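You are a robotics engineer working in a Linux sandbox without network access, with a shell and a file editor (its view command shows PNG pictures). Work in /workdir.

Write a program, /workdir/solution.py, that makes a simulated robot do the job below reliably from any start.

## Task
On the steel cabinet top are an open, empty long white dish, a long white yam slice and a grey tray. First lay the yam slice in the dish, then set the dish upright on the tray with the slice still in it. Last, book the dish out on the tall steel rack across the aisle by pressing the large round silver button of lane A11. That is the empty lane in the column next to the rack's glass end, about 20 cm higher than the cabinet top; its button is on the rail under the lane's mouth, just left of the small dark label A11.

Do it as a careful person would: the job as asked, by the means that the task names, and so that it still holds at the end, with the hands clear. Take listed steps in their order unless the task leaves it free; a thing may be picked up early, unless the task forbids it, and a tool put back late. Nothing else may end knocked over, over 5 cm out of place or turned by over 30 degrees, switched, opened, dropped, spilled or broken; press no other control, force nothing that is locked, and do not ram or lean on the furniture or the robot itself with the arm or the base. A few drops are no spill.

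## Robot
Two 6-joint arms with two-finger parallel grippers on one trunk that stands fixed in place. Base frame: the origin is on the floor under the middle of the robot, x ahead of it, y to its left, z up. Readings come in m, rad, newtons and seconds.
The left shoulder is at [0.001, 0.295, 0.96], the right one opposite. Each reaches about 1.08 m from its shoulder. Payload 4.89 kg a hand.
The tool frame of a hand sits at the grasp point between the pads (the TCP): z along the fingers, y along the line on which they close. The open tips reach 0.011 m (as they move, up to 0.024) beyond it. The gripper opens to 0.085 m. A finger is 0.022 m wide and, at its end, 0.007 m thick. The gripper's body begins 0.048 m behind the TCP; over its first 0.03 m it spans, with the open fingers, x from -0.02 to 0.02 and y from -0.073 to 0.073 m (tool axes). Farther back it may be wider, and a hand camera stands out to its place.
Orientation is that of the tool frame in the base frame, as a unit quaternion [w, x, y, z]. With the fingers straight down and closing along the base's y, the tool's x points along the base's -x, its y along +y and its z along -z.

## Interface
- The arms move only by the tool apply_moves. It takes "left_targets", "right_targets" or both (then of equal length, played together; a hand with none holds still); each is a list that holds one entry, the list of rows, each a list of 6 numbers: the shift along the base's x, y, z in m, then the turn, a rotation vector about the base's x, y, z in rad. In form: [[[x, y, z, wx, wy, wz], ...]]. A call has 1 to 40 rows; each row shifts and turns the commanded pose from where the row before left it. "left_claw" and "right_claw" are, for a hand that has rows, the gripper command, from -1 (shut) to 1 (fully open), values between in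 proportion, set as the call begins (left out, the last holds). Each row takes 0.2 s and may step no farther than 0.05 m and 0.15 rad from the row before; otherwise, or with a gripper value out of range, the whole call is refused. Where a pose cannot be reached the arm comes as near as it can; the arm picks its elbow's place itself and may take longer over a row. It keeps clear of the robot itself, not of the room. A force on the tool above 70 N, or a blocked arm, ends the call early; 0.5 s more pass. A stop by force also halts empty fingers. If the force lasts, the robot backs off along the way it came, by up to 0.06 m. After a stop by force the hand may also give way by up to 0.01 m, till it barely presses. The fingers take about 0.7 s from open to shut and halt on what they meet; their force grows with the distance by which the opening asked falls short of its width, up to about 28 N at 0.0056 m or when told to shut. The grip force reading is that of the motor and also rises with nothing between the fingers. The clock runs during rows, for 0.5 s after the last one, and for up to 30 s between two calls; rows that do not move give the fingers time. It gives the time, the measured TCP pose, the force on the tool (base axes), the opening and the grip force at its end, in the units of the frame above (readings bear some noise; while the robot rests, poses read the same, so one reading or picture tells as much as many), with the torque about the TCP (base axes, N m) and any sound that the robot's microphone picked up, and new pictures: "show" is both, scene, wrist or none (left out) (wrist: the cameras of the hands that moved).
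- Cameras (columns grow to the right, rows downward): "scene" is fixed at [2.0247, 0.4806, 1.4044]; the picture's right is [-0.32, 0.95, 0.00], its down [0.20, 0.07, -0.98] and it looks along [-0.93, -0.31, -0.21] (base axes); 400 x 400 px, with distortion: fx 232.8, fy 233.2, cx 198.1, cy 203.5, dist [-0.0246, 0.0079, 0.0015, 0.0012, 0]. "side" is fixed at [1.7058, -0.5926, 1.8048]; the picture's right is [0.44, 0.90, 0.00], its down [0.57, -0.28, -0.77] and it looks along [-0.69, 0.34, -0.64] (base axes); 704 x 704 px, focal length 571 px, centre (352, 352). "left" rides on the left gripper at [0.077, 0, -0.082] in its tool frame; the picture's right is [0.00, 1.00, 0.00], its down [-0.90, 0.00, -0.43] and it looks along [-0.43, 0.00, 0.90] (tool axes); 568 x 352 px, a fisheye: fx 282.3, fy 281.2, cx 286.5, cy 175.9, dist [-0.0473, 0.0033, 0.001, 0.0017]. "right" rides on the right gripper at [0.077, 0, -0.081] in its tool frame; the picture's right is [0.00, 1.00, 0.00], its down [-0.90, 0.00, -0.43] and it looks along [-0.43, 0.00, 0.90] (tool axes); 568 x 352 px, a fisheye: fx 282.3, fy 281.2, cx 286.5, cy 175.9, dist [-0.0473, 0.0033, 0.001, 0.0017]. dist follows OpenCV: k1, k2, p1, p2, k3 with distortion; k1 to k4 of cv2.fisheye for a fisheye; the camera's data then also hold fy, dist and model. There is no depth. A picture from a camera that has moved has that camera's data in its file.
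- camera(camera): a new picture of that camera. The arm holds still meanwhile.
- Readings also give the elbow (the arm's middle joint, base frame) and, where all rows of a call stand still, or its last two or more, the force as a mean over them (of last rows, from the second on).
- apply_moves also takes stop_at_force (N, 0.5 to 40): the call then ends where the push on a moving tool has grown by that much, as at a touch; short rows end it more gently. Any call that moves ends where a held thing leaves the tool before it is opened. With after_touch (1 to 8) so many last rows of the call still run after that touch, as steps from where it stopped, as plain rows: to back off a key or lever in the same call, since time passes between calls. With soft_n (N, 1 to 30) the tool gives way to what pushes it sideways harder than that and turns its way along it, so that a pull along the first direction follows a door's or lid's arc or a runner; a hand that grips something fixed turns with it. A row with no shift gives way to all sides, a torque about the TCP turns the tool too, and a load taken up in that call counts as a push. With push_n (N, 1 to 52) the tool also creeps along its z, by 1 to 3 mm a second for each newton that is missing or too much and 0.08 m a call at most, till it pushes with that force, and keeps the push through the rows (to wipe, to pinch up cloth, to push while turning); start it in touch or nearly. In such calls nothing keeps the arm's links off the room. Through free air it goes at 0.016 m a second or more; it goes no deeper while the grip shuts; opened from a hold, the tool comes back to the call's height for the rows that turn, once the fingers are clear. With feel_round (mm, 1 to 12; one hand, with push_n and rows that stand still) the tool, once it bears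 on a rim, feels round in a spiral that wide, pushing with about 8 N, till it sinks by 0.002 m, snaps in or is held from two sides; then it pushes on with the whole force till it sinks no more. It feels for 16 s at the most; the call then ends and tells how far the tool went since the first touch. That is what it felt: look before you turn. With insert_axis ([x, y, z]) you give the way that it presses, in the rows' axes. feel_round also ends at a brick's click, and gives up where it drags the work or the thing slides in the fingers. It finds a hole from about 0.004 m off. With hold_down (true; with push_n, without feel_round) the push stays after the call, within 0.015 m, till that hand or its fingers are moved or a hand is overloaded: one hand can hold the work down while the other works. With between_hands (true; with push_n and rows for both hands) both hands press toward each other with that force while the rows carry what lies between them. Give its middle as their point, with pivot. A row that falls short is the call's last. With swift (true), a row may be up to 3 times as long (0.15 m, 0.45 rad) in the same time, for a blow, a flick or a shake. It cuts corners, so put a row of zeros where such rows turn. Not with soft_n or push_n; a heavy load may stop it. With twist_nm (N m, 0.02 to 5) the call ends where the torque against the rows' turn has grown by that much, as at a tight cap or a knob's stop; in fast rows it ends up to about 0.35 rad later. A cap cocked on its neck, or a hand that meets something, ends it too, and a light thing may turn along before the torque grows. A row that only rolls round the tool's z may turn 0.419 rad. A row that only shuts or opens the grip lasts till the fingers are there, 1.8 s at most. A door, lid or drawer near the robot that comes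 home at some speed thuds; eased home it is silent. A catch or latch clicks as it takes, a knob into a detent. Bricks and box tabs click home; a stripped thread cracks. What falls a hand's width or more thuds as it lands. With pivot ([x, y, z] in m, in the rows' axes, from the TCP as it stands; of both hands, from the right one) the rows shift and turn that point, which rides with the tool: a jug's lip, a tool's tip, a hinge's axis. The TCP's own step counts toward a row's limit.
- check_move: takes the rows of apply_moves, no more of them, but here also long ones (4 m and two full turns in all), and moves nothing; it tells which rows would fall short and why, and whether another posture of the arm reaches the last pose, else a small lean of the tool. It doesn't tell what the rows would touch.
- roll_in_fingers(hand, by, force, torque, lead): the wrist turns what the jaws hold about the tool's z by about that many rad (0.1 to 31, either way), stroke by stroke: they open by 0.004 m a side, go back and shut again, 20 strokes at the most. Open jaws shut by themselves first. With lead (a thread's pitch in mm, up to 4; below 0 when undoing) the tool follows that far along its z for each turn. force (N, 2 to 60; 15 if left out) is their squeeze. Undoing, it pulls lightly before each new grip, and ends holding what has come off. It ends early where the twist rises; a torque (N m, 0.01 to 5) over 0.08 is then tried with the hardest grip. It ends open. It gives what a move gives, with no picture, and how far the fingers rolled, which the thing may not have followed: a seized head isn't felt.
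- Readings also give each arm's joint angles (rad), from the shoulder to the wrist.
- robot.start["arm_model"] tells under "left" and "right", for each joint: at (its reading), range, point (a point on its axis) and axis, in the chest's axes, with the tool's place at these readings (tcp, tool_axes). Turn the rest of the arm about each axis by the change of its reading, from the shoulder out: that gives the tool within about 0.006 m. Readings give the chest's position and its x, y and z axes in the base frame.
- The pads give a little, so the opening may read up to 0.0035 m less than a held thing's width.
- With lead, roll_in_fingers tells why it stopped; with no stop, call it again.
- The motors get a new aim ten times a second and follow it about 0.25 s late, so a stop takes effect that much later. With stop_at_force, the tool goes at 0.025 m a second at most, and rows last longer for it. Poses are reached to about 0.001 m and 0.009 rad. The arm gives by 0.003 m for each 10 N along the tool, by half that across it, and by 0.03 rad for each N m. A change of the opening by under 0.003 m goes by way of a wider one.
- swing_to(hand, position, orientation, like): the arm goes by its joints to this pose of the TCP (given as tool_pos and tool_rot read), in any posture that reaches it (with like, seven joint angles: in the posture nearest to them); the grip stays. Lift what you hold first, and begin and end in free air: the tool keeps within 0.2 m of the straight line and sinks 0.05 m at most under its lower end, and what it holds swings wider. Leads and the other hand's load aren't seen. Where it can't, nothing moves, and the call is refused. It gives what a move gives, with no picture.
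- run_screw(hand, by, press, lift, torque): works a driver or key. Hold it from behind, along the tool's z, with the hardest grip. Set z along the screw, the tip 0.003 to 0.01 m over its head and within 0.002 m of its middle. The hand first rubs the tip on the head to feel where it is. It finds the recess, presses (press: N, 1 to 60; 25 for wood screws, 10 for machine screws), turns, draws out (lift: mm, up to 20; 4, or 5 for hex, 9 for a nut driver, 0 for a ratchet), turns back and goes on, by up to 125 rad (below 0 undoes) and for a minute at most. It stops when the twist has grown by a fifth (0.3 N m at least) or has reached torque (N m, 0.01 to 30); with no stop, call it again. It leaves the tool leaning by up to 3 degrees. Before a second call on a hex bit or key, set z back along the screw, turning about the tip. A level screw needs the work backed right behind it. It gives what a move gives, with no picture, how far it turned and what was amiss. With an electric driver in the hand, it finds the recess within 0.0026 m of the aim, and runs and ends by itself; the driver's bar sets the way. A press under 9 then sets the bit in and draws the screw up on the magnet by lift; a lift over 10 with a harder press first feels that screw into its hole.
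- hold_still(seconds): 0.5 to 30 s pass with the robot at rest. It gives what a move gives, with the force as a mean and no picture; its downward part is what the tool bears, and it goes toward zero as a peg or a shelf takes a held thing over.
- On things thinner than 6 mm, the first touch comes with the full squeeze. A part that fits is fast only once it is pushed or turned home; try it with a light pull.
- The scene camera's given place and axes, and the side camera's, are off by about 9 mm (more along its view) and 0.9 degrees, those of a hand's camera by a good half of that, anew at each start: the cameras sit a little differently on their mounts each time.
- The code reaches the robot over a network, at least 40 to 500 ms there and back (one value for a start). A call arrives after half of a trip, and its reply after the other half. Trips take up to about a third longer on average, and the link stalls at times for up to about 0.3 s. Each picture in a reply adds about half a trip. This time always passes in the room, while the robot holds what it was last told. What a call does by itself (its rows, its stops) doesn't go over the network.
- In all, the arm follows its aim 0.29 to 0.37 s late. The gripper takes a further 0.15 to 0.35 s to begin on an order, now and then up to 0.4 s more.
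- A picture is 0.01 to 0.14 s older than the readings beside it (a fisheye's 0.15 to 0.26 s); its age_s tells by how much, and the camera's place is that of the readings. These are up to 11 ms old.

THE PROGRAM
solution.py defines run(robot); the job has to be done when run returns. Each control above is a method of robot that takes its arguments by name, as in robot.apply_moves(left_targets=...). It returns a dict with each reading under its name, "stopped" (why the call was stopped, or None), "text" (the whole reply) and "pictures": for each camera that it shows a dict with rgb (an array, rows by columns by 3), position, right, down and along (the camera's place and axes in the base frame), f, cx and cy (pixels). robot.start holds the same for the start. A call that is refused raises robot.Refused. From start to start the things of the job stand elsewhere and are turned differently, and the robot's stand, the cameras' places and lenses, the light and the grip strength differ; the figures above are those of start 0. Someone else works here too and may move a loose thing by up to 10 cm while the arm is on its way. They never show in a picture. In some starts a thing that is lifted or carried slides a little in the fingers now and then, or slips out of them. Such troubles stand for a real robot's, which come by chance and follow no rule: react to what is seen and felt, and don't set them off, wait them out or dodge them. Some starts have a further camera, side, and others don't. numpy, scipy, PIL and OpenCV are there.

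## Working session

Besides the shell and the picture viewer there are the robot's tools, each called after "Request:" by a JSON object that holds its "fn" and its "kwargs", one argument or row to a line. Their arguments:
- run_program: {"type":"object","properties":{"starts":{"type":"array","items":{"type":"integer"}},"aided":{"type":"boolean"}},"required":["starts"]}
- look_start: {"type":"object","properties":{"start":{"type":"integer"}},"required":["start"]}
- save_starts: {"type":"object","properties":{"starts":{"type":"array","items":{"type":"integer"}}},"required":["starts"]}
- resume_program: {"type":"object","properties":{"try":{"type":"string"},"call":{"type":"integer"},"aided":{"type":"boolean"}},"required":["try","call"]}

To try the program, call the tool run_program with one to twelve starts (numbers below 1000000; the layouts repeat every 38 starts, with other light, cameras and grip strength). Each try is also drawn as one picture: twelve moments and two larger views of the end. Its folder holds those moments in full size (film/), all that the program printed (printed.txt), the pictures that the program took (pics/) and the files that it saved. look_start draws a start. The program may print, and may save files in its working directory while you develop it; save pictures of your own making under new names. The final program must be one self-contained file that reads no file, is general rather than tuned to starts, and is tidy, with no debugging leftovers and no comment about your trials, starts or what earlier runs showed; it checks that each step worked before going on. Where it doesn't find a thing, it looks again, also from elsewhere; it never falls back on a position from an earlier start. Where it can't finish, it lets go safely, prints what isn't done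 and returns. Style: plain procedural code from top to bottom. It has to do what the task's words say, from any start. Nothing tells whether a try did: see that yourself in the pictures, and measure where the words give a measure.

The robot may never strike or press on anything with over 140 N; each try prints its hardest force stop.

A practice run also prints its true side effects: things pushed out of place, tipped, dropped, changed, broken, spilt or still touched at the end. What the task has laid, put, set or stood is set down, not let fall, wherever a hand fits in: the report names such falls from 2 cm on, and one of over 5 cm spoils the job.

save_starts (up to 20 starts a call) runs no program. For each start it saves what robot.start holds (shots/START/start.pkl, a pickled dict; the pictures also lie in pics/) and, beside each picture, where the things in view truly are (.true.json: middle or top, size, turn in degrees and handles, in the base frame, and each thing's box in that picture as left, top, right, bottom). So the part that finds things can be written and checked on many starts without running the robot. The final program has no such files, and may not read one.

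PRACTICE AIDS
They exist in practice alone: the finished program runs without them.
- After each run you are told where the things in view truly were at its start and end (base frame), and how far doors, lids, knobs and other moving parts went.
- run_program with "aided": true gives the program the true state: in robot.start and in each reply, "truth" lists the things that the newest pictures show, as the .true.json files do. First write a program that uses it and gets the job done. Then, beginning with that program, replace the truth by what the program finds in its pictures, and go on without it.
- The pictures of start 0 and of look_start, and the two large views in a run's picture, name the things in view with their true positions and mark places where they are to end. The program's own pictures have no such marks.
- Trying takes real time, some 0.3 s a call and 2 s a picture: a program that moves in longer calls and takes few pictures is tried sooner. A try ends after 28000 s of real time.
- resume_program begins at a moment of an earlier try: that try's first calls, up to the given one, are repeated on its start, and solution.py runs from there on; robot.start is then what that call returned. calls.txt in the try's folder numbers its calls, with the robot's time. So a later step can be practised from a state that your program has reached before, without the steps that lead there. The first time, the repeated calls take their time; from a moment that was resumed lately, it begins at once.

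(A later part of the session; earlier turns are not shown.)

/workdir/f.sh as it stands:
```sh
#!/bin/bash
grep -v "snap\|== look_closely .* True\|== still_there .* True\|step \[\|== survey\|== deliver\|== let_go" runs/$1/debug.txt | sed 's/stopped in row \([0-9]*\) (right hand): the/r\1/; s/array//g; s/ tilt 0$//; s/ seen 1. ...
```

Request:
{"fn": "run_program", "kwargs": {
  "starts": [115,119,121],
  "aided": true
}}

```text
start 115: the program ran to its end; ended at 257 s after 136 calls; force stops 0; side effects: none; picture: runs/012_start115/film.png
truly, at the start (base frame, m): yam slice middle [0.727, -0.756, 0.952], turned 125.0 degrees; long dish middle [0.722, -0.395, 0.958], turned 77.0 degrees; service tray middle [1.016, -0.637, 0.95], turned -99.0 degrees; lane a eleven button middle [0.605, 0.884, 1.149], slid to -0.0 (shut 0.0, open 0.004)
truly, at the end (base frame, m): yam slice middle [1.019, -0.64, 0.96], turned 82.0 degrees; long dish middle [1.018, -0.638, 0.962], turned 82.0 degrees; service tray middle [1.016, -0.637, 0.95], turned -99.0 degrees; lane a eleven button middle [0.605, 0.884, 1.149], slid to -0.0 (shut 0.0, open 0.004); lane a twelve button middle [0.605, 0.884, 1.254], slid to -0.0 (shut 0.0, open 0.004); lane a ten button middle [0.605, 0.884, 1.044], slid to -0.0 (shut 0.0, open 0.004); lane b eleven button middle [0.715, 0.884, 1.149], slid to -0.0 (shut 0.0, open 0.004); lane b twelve button middle [0.715, 0.884, 1.254], slid to -0.0 (shut 0.0, open 0.004); lane b ten button middle [0.715, 0.884, 1.044], slid to -0.0 (shut 0.0, open 0.004); lane a thirteen button middle [0.605, 0.884, 1.359], slid to -0.0 (shut 0.0, open 0.004); lane a nine button middle [0.605, 0.884, 0.939], slid to -0.0 (shut 0.0, open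 0.004); lane c eleven button middle [0.825, 0.884, 1.149], slid to -0.0 (shut 0.0, open 0.004); lane b thirteen button middle [0.715, 0.884, 1.359], slid to -0.0 (shut 0.0, open 0.004); lane b nine button middle [0.715, 0.884, 0.939], slid to -0.0 (shut 0.0, open 0.004); lane c twelve button middle [0.825, 0.884, 1.254], slid to -0.0 (shut 0.0, open 0.004); lane c ten button middle [0.825, 0.884, 1.044], slid to -0.0 (shut 0.0, open 0.004)
truly, parts that move: lane a eleven button slides from 0 (shut) to 4 (open) mm: -0 at the start, -0 to 4 on the way, -0 at the end; top tool drawer unit drawer slides from 0 (shut) to 480 (open) mm: 0 at the start, 0 to 0 on the way, 0 at the end; second tool drawer unit drawer slides from 0 (shut) to 480 (open) mm: 0 at the start, 0 to 0 on the way, 0 at the end; lane a ten button slides from 0 (shut) to 4 (open) mm: -0 at the start, -0 to -0 on the way, -0 at the end; lane a twelve button slides from 0 (shut) to 4 (open) mm: -0 at the start, -0 to -0 on the way, -0 at the end; lane b eleven button slides from 0 (shut) to 4 (open) mm: -0 at the start, -0 to -0 on the way, -0 at the end; lane b ten button slides from 0 (shut) to 4 (open) mm: -0 at the start, -0 to -0 on the way, -0 at the end; lane b twelve button slides from 0 (shut) to 4 (open) mm: -0 at the start, -0 to -0 on the way, -0 at the end
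Done: the slice is in the dish, the dish is on the tray and lane A11 is booked out.
surve still:s! pick_:s! pick_:s deliv:s pick_:d deliv:d press | t=256 cpu=27 pics=29

start 119: the program ran to its end; ended at 289 s after 141 calls; force stops 0; side effects: none; picture: runs/012_start119/film.png
truly, at the start (base frame, m): yam slice middle [0.652, -0.676, 0.952], turned -68.0 degrees; long dish middle [0.718, -0.31, 0.958], turned -58.0 degrees; service tray middle [1.072, -0.383, 0.95], turned -83.0 degrees; lane a eleven button middle [0.555, 0.884, 1.149], slid to -0.0 (shut 0.0, open 0.004)
truly, at the end (base frame, m): yam slice middle [1.05, -0.384, 0.96], turned -82.0 degrees; long dish middle [1.041, -0.387, 0.962], turned -83.0 degrees; service tray middle [1.072, -0.383, 0.95], turned -83.0 degrees; lane a eleven button middle [0.555, 0.884, 1.149], slid to -0.0 (shut 0.0, open 0.004); lane a ten button middle [0.555, 0.884, 1.044], slid to -0.0 (shut 0.0, open 0.004); lane a twelve button middle [0.555, 0.884, 1.254], slid to -0.0 (shut 0.0, open 0.004); lane b eleven button middle [0.665, 0.884, 1.149], slid to -0.0 (shut 0.0, open 0.004); lane b ten button middle [0.665, 0.884, 1.044], slid to -0.0 (shut 0.0, open 0.004); lane b twelve button middle [0.665, 0.884, 1.254], slid to -0.0 (shut 0.0, open 0.004); lane a nine button middle [0.555, 0.884, 0.939], slid to -0.0 (shut 0.0, open 0.004); lane a thirteen button middle [0.555, 0.884, 1.359], slid to -0.0 (shut 0.0, open 0.004); lane c eleven button middle [0.775, 0.884, 1.149], slid to -0.0 (shut 0.0, open 0.004); lane b nine button middle [0.665, 0.884, 0.939], slid to -0.0 (shut 0.0, open 0.004); lane b thirteen button middle [0.665, 0.884, 1.359], slid to -0.0 (shut 0.0, open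 0.004); lane c ten button middle [0.775, 0.884, 1.044], slid to -0.0 (shut 0.0, open 0.004); lane c twelve button middle [0.775, 0.884, 1.254], slid to -0.0 (shut 0.0, open 0.004)
truly, parts that move: lane a eleven button slides from 0 (shut) to 4 (open) mm: -0 at the start, -0 to 4 on the way, -0 at the end; top tool drawer unit drawer slides from 0 (shut) to 480 (open) mm: 0 at the start, 0 to 0 on the way, 0 at the end; lane a twelve button slides from 0 (shut) to 4 (open) mm: -0 at the start, -0 to -0 on the way, -0 at the end; lane b eleven button slides from 0 (shut) to 4 (open) mm: -0 at the start, -0 to -0 on the way, -0 at the end; lane b ten button slides from 0 (shut) to 4 (open) mm: -0 at the start, -0 to -0 on the way, -0 at the end; lane b twelve button slides from 0 (shut) to 4 (open) mm: -0 at the start, -0 to -0 on the way, -0 at the end; lane a thirteen button slides from 0 (shut) to 4 (open) mm: -0 at the start, -0 to -0 on the way, -0 at the end; lane c eleven button slides from 0 (shut) to 4 (open) mm: -0 at the start, -0 to -0 on the way, -0 at the end
Done: the slice is in the dish, the dish is on the tray and lane A11 is booked out.
surve pick_:s deliv:s pick_:d! pick_:d deliv:d press | t=289 cpu=29 pics=29

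start 121: the program ran to its end; ended at 246 s after 121 calls; force stops 0; side effects: none; picture: runs/012_start121/film.png
truly, at the start (base frame, m): yam slice middle [0.751, -0.84, 0.952], turned -108.0 degrees; long dish middle [0.641, -0.506, 0.958], turned 136.0 degrees; service tray middle [1.016, -0.484, 0.95], turned -73.0 degrees
truly, at the end (base frame, m): yam slice middle [1.015, -0.486, 0.96], turned -73.0 degrees; long dish middle [1.014, -0.485, 0.962], turned 108.0 degrees; service tray middle [1.016, -0.484, 0.95], turned -73.0 degrees; lane a eleven button middle [0.505, 0.834, 1.149], slid to -0.0 (shut 0.0, open 0.004); lane a ten button middle [0.505, 0.834, 1.044], slid to -0.0 (shut 0.0, open 0.004); lane a twelve button middle [0.505, 0.834, 1.254], slid to -0.0 (shut 0.0, open 0.004); lane b eleven button middle [0.615, 0.834, 1.149], slid to -0.0 (shut 0.0, open 0.004); lane b ten button middle [0.615, 0.834, 1.044], slid to -0.0 (shut 0.0, open 0.004); lane b twelve button middle [0.615, 0.834, 1.254], slid to -0.0 (shut 0.0, open 0.004); lane a nine button middle [0.505, 0.834, 0.939], slid to -0.0 (shut 0.0, open 0.004); lane a thirteen button middle [0.505, 0.834, 1.359], slid to -0.0 (shut 0.0, open 0.004); lane c eleven button middle [0.725, 0.834, 1.149], slid to -0.0 (shut 0.0, open 0.004); lane b nine button middle [0.615, 0.834, 0.939], slid to -0.0 (shut 0.0, open 0.004); lane b thirteen button middle [0.615, 0.834, 1.359], slid to -0.0 (shut 0.0, open 0.004); lane c ten button middle [0.725, 0.834, 1.044], slid to -0.0 (shut 0.0, open 0.004); lane c twelve button middle [0.725, 0.834, 1.254], slid to -0.0 (shut 0.0, open 0.004)
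truly, parts that move: top tool drawer unit drawer slides from 0 (shut) to 480 (open) mm: 0 at the start, 0 to 0 on the way, 0 at the end; second tool drawer unit drawer slides from 0 (shut) to 480 (open) mm: 0 at the start, 0 to 0 on the way, 0 at the end; lane a eleven button slides from 0 (shut) to 4 (open) mm: -0 at the start, -0 to 4 on the way, -0 at the end; lane a twelve button slides from 0 (shut) to 4 (open) mm: -0 at the start, -0 to -0 on the way, -0 at the end; lane b twelve button slides from 0 (shut) to 4 (open) mm: -0 at the start, -0 to -0 on the way, -0 at the end; lane a thirteen button slides from 0 (shut) to 4 (open) mm: -0 at the start, -0 to -0 on the way, -0 at the end; lane c eleven button slides from 0 (shut) to 4 (open) mm: -0 at the start, -0 to -0 on the way, -0 at the end; lane c ten button slides from 0 (shut) to 4 (open) mm: -0 at the start, -0 to -0 on the way, -0 at the end
Done: the slice is in the dish, the dish is on the tray and lane A11 is booked out.
surve pick_:s deliv:s pick_:d deliv:d press | t=246 cpu=26 pics=26
```

```bash
cd /workdir && ./f.sh 012_start119 1,80; grep step runs/012_start119/debug.txt
```

```text
23 mount 1.0 [ 4.908 0.68 -3.111 0.703 2.164 4.732]
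23 search slice 5 (0.651 -0.675 0.940 y-68 t0) sup 0.885 err[-1 -0 -0 y-0.2]
23 search dish 5 (0.716 -0.310 0.940 y122 t0) sup 0.758 err[-1 -1 -0 y0.4]
23 search tray 5 (1.070 -0.382 0.940 y97 t0) sup 0.975 seen 0.957 err[-1 -2 -0 y0.1]
42 search dish 1 (0.717 -0.310 0.940 y122 t0) sup 0.887 err[-0 -0 -0 y0.4]
47 search slice 1 (0.652 -0.676 0.940 y-68 t0) sup 0.968 err[-0 -0 -0 y-0.3]
47 == slice_in_dish False
47 plan slice ('grip', ([0. , 0. , 0.026]), ([ 0., 0., -1.]), 'spot', '(0.000 0.000 0.004 y180 t0)')
53 track slice (0.653 -0.675 0.940 y-68 t0) sup 0.903 moved [ 0.139 1.113 -0.134] err[-0 1 -0 y0.1]
63 track slice (0.653 -0.676 0.940 y-68 t0) sup 0.891 seen 0.591 moved [ 0.483 0.456 -0.089] err[-0 1 -0 y0.1]
66 == pick_up slice True
67 in hand slice (0.654 -0.676 0.984 y-68 t0) sup 0.868 slid [-0.525 0.194 -1.401 2.12 7.281 3.18 ] err[1 0 -2 y0.3]
67 plan slice ('grip', ([-0. , -0.001, 0.027]), ([-0.001, 0.003, -1. ]), 'spot', '(0.000 0.000 0.004 y180 t0)')
82 in hand slice (0.717 -0.310 0.987 y-58 t1) sup 0.978 slid [ 0.252 -0.384 -0.39 1.147 14.481 -3.535] err[0 0 -1 y0.1]
82 track dish (0.718 -0.310 0.940 y122 t0) sup 1.0 seen 0.244 moved [-0.001 -0.279 -0.208] err[-0 -0 -0 y0.5]
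88 STOP right r17 force on the tool changed by as mu heard None [ 0.716 -0.31 0.971] [ 0. -0.4 -2.3] 0.049
88 lower slice asked 0.053 went 0.044
97 search dish 1 (0.717 -0.310 0.940 y122 t0) sup 0.875 err[-1 0 -0 y0.4]
97 search slice 1 (0.715 -0.310 0.944 y-58 t0) sup 0.989 err[-1 -1 -0 y0.4]
97 == slice_in_dish True
102 search tray 1 (1.071 -0.383 0.940 y97 t0) sup 0.957 err[-0 -1 0 y-0.2]
102 == dish_on_tray False
102 plan dish ('grip', ([0. , 0.047, 0.039]), ([-0. , -0.31 , -0.951]), 'spot', '(0.000 0.032 0.004 y0 t0)')
109 track dish (0.717 -0.310 0.940 y122 t0) sup 0.958 seen 0.429 moved [-0.001 -0.211 0.008] err[-1 0 -0 y0.4]
109 track slice (0.716 -0.311 0.944 y-58 t0) sup 1.0 seen 0.667 moved [1.587 0.181 0.047] err[1 -0 -0 y0.4]
119 track dish (0.718 -0.309 0.940 y123 t0) sup 0.826 seen 0.274 moved [ 0.011 -1.774 0.206] err[-1 -0 0 y-0.4]
119 track slice (0.718 -0.309 0.944 y-57 t0) sup 0.981 seen 0.57 moved [-0.386 2.818 0.094] err[2 1 -0 y0.6]
121 == pick_up dish False
122 STOP right r1 held thing left the tool; the comma heard None [ 0.677 -0.335 1.019] [ 0.2 0.1 -0.1] 0.0
129 search dish 1 (0.722 -0.308 0.940 y120 t0) sup 0.863 err[-1 -0 -0 y0.5]
129 search slice 1 (0.729 -0.302 0.944 y-59 t0) sup 1.0 err[-0 -0 -0 y0.5]
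129 == slice_in_dish True
135 search tray 1 (1.071 -0.383 0.940 y97 t0) sup 0.971 err[-0 -1 0 y-0.2]
135 == dish_on_tray False
135 plan dish ('grip', ([0. , 0.047, 0.039]), ([-0. , -0.31 , -0.951]), 'spot', '(0.000 0.032 0.004 y0 t0)')
142 track dish (0.723 -0.308 0.940 y121 t0) sup 0.931 seen 0.429 moved [-0. -0.494 0.011] err[-1 0 -0 y0.5]
142 track slice (0.731 -0.303 0.944 y-58 t0) sup 1.0 seen 0.72 moved [1.731 0.467 0.047] err[1 0 -0 y0.5]
152 track dish (0.725 -0.306 0.940 y120 t0) sup 0.867 seen 0.268 moved [ 0.009 -2.181 0.112] err[-1 -0 -0 y0.5]
152 track slice (0.733 -0.302 0.944 y-58 t0) sup 1.0 seen 0.602 moved [0.113 2.494 0.082] err[1 0 -0 y0.7]
154 == pick_up dish True
155 in hand dish (0.723 -0.308 0.980 y120 t1) sup 0.887 slid [ 0.021 0.588 0.095 9.783 -4.014 -3.233] err[-1 -1 1 y0.3]
155 plan dish ('grip', ([-0. , 0.049, 0.038]), ([ 0.001, -0.311, -0.951]), 'spot', '(0.000 0.032 0.004 y0 t0)')
162 in hand dish (1.039 -0.386 0.980 y97 t1) sup 0.976 slid [ 0.001 0.822 0. 13.419 -1.495 -2.33 ] err[-1 -1 1 y-0.4]
162 track tray (1.072 -0.383 0.940 y97 t0) sup 0.978 seen 0.326 moved [-0.005 -0.621 0.384] err[-0 -0 0 y-0.0]
168 STOP right r16 force on the tool changed by as mu heard None [ 0.993 -0.392 0.982] [ 0.4 -0.4 -0.9] 0.005
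168 lower dish asked 0.046 went 0.037
179 search dish 1 (1.039 -0.387 0.944 y97 t0) sup 0.994 err[-1 -2 0 y0.1]
179 search slice 1 (1.048 -0.384 0.948 y-82 t0) sup 1.0 err[-0 -2 0 y0.1]
179 == slice_in_dish True
179 search tray 1 (1.071 -0.383 0.940 y97 t0) sup 0.913 err[-0 -1 -0 y-0.1]
179 == dish_on_tray True
204 mount 1.0 [-1.652 0.339 12.334 3.648 -1.519 -1.445]
204 rails 0.279
204 corner (([0.482, 0.865, 1.14 ]), np.float64(92.0))
230 label [0.603 0.884 1.148] 0.957
238 label [0.602 0.883 1.149] 0.92
243 label [0.601 0.892 1.149] 0.959
243 crossing [0.601 0.892 1.149]
280 STOP left None heard click [0.555 0.857 1.149] [-0.8 -3.3 0.2] 0.0
286 == press_button True
252   step [ 555.6  838.8 1148.2] [0.5 0.1 0.1]
254   step [ 555.   839.6 1148.2] [ 0.2 -0.4 -0.1]
256   step [ 555.5  840.3 1148. ] [ 0.6  0.2 -0.1]
258   step [ 555.1  841.6 1148.2] [-0.2 -0.6  0.2]
259   step [ 555.4  842.6 1148. ] [ 1.  -0.2  0.4]
261   step [ 555.2  843.9 1148.2] [0.  0.3 0.5]
263   step [ 554.6  845.5 1148.1] [ 0.4  0.3 -0.2]
265   step [ 555.1  846.3 1148.1] [-1.4 -0.4 -0.6]
266   step [ 554.8  848.5 1148.3] [-0.1  0.5 -0.3]
268   step [ 555.3  849.2 1148.4] [ 0.   0.2 -0.5]
270   step [ 554.9  850.5 1148.4] [-1.   0.   0.9]
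272   step [ 555.3  851.5 1148.1] [ 0.1 -0.1 -0.4]
273   step [ 554.8  852.9 1148.3] [0.8 1.7 0.9]
275   step [ 555.6  853.3 1148.4] [ 0.  -0.5  0.5]
277   step [ 555.1  854.2 1148.5] [ 0.2 -2.2 -0.5]
279   step [ 555.   855.7 1148.5] [ 0.3 -2.9  0. ]
282   step [ 555.1  857.5 1148.4] [-1.1 -4.1  1.1]
284   step [ 555.1  857.6 1148.4] [-0.6 -5.5  0.1]
286   step [ 555.1  857.7 1148.4] [-2.1 -8.5  0.2]
```

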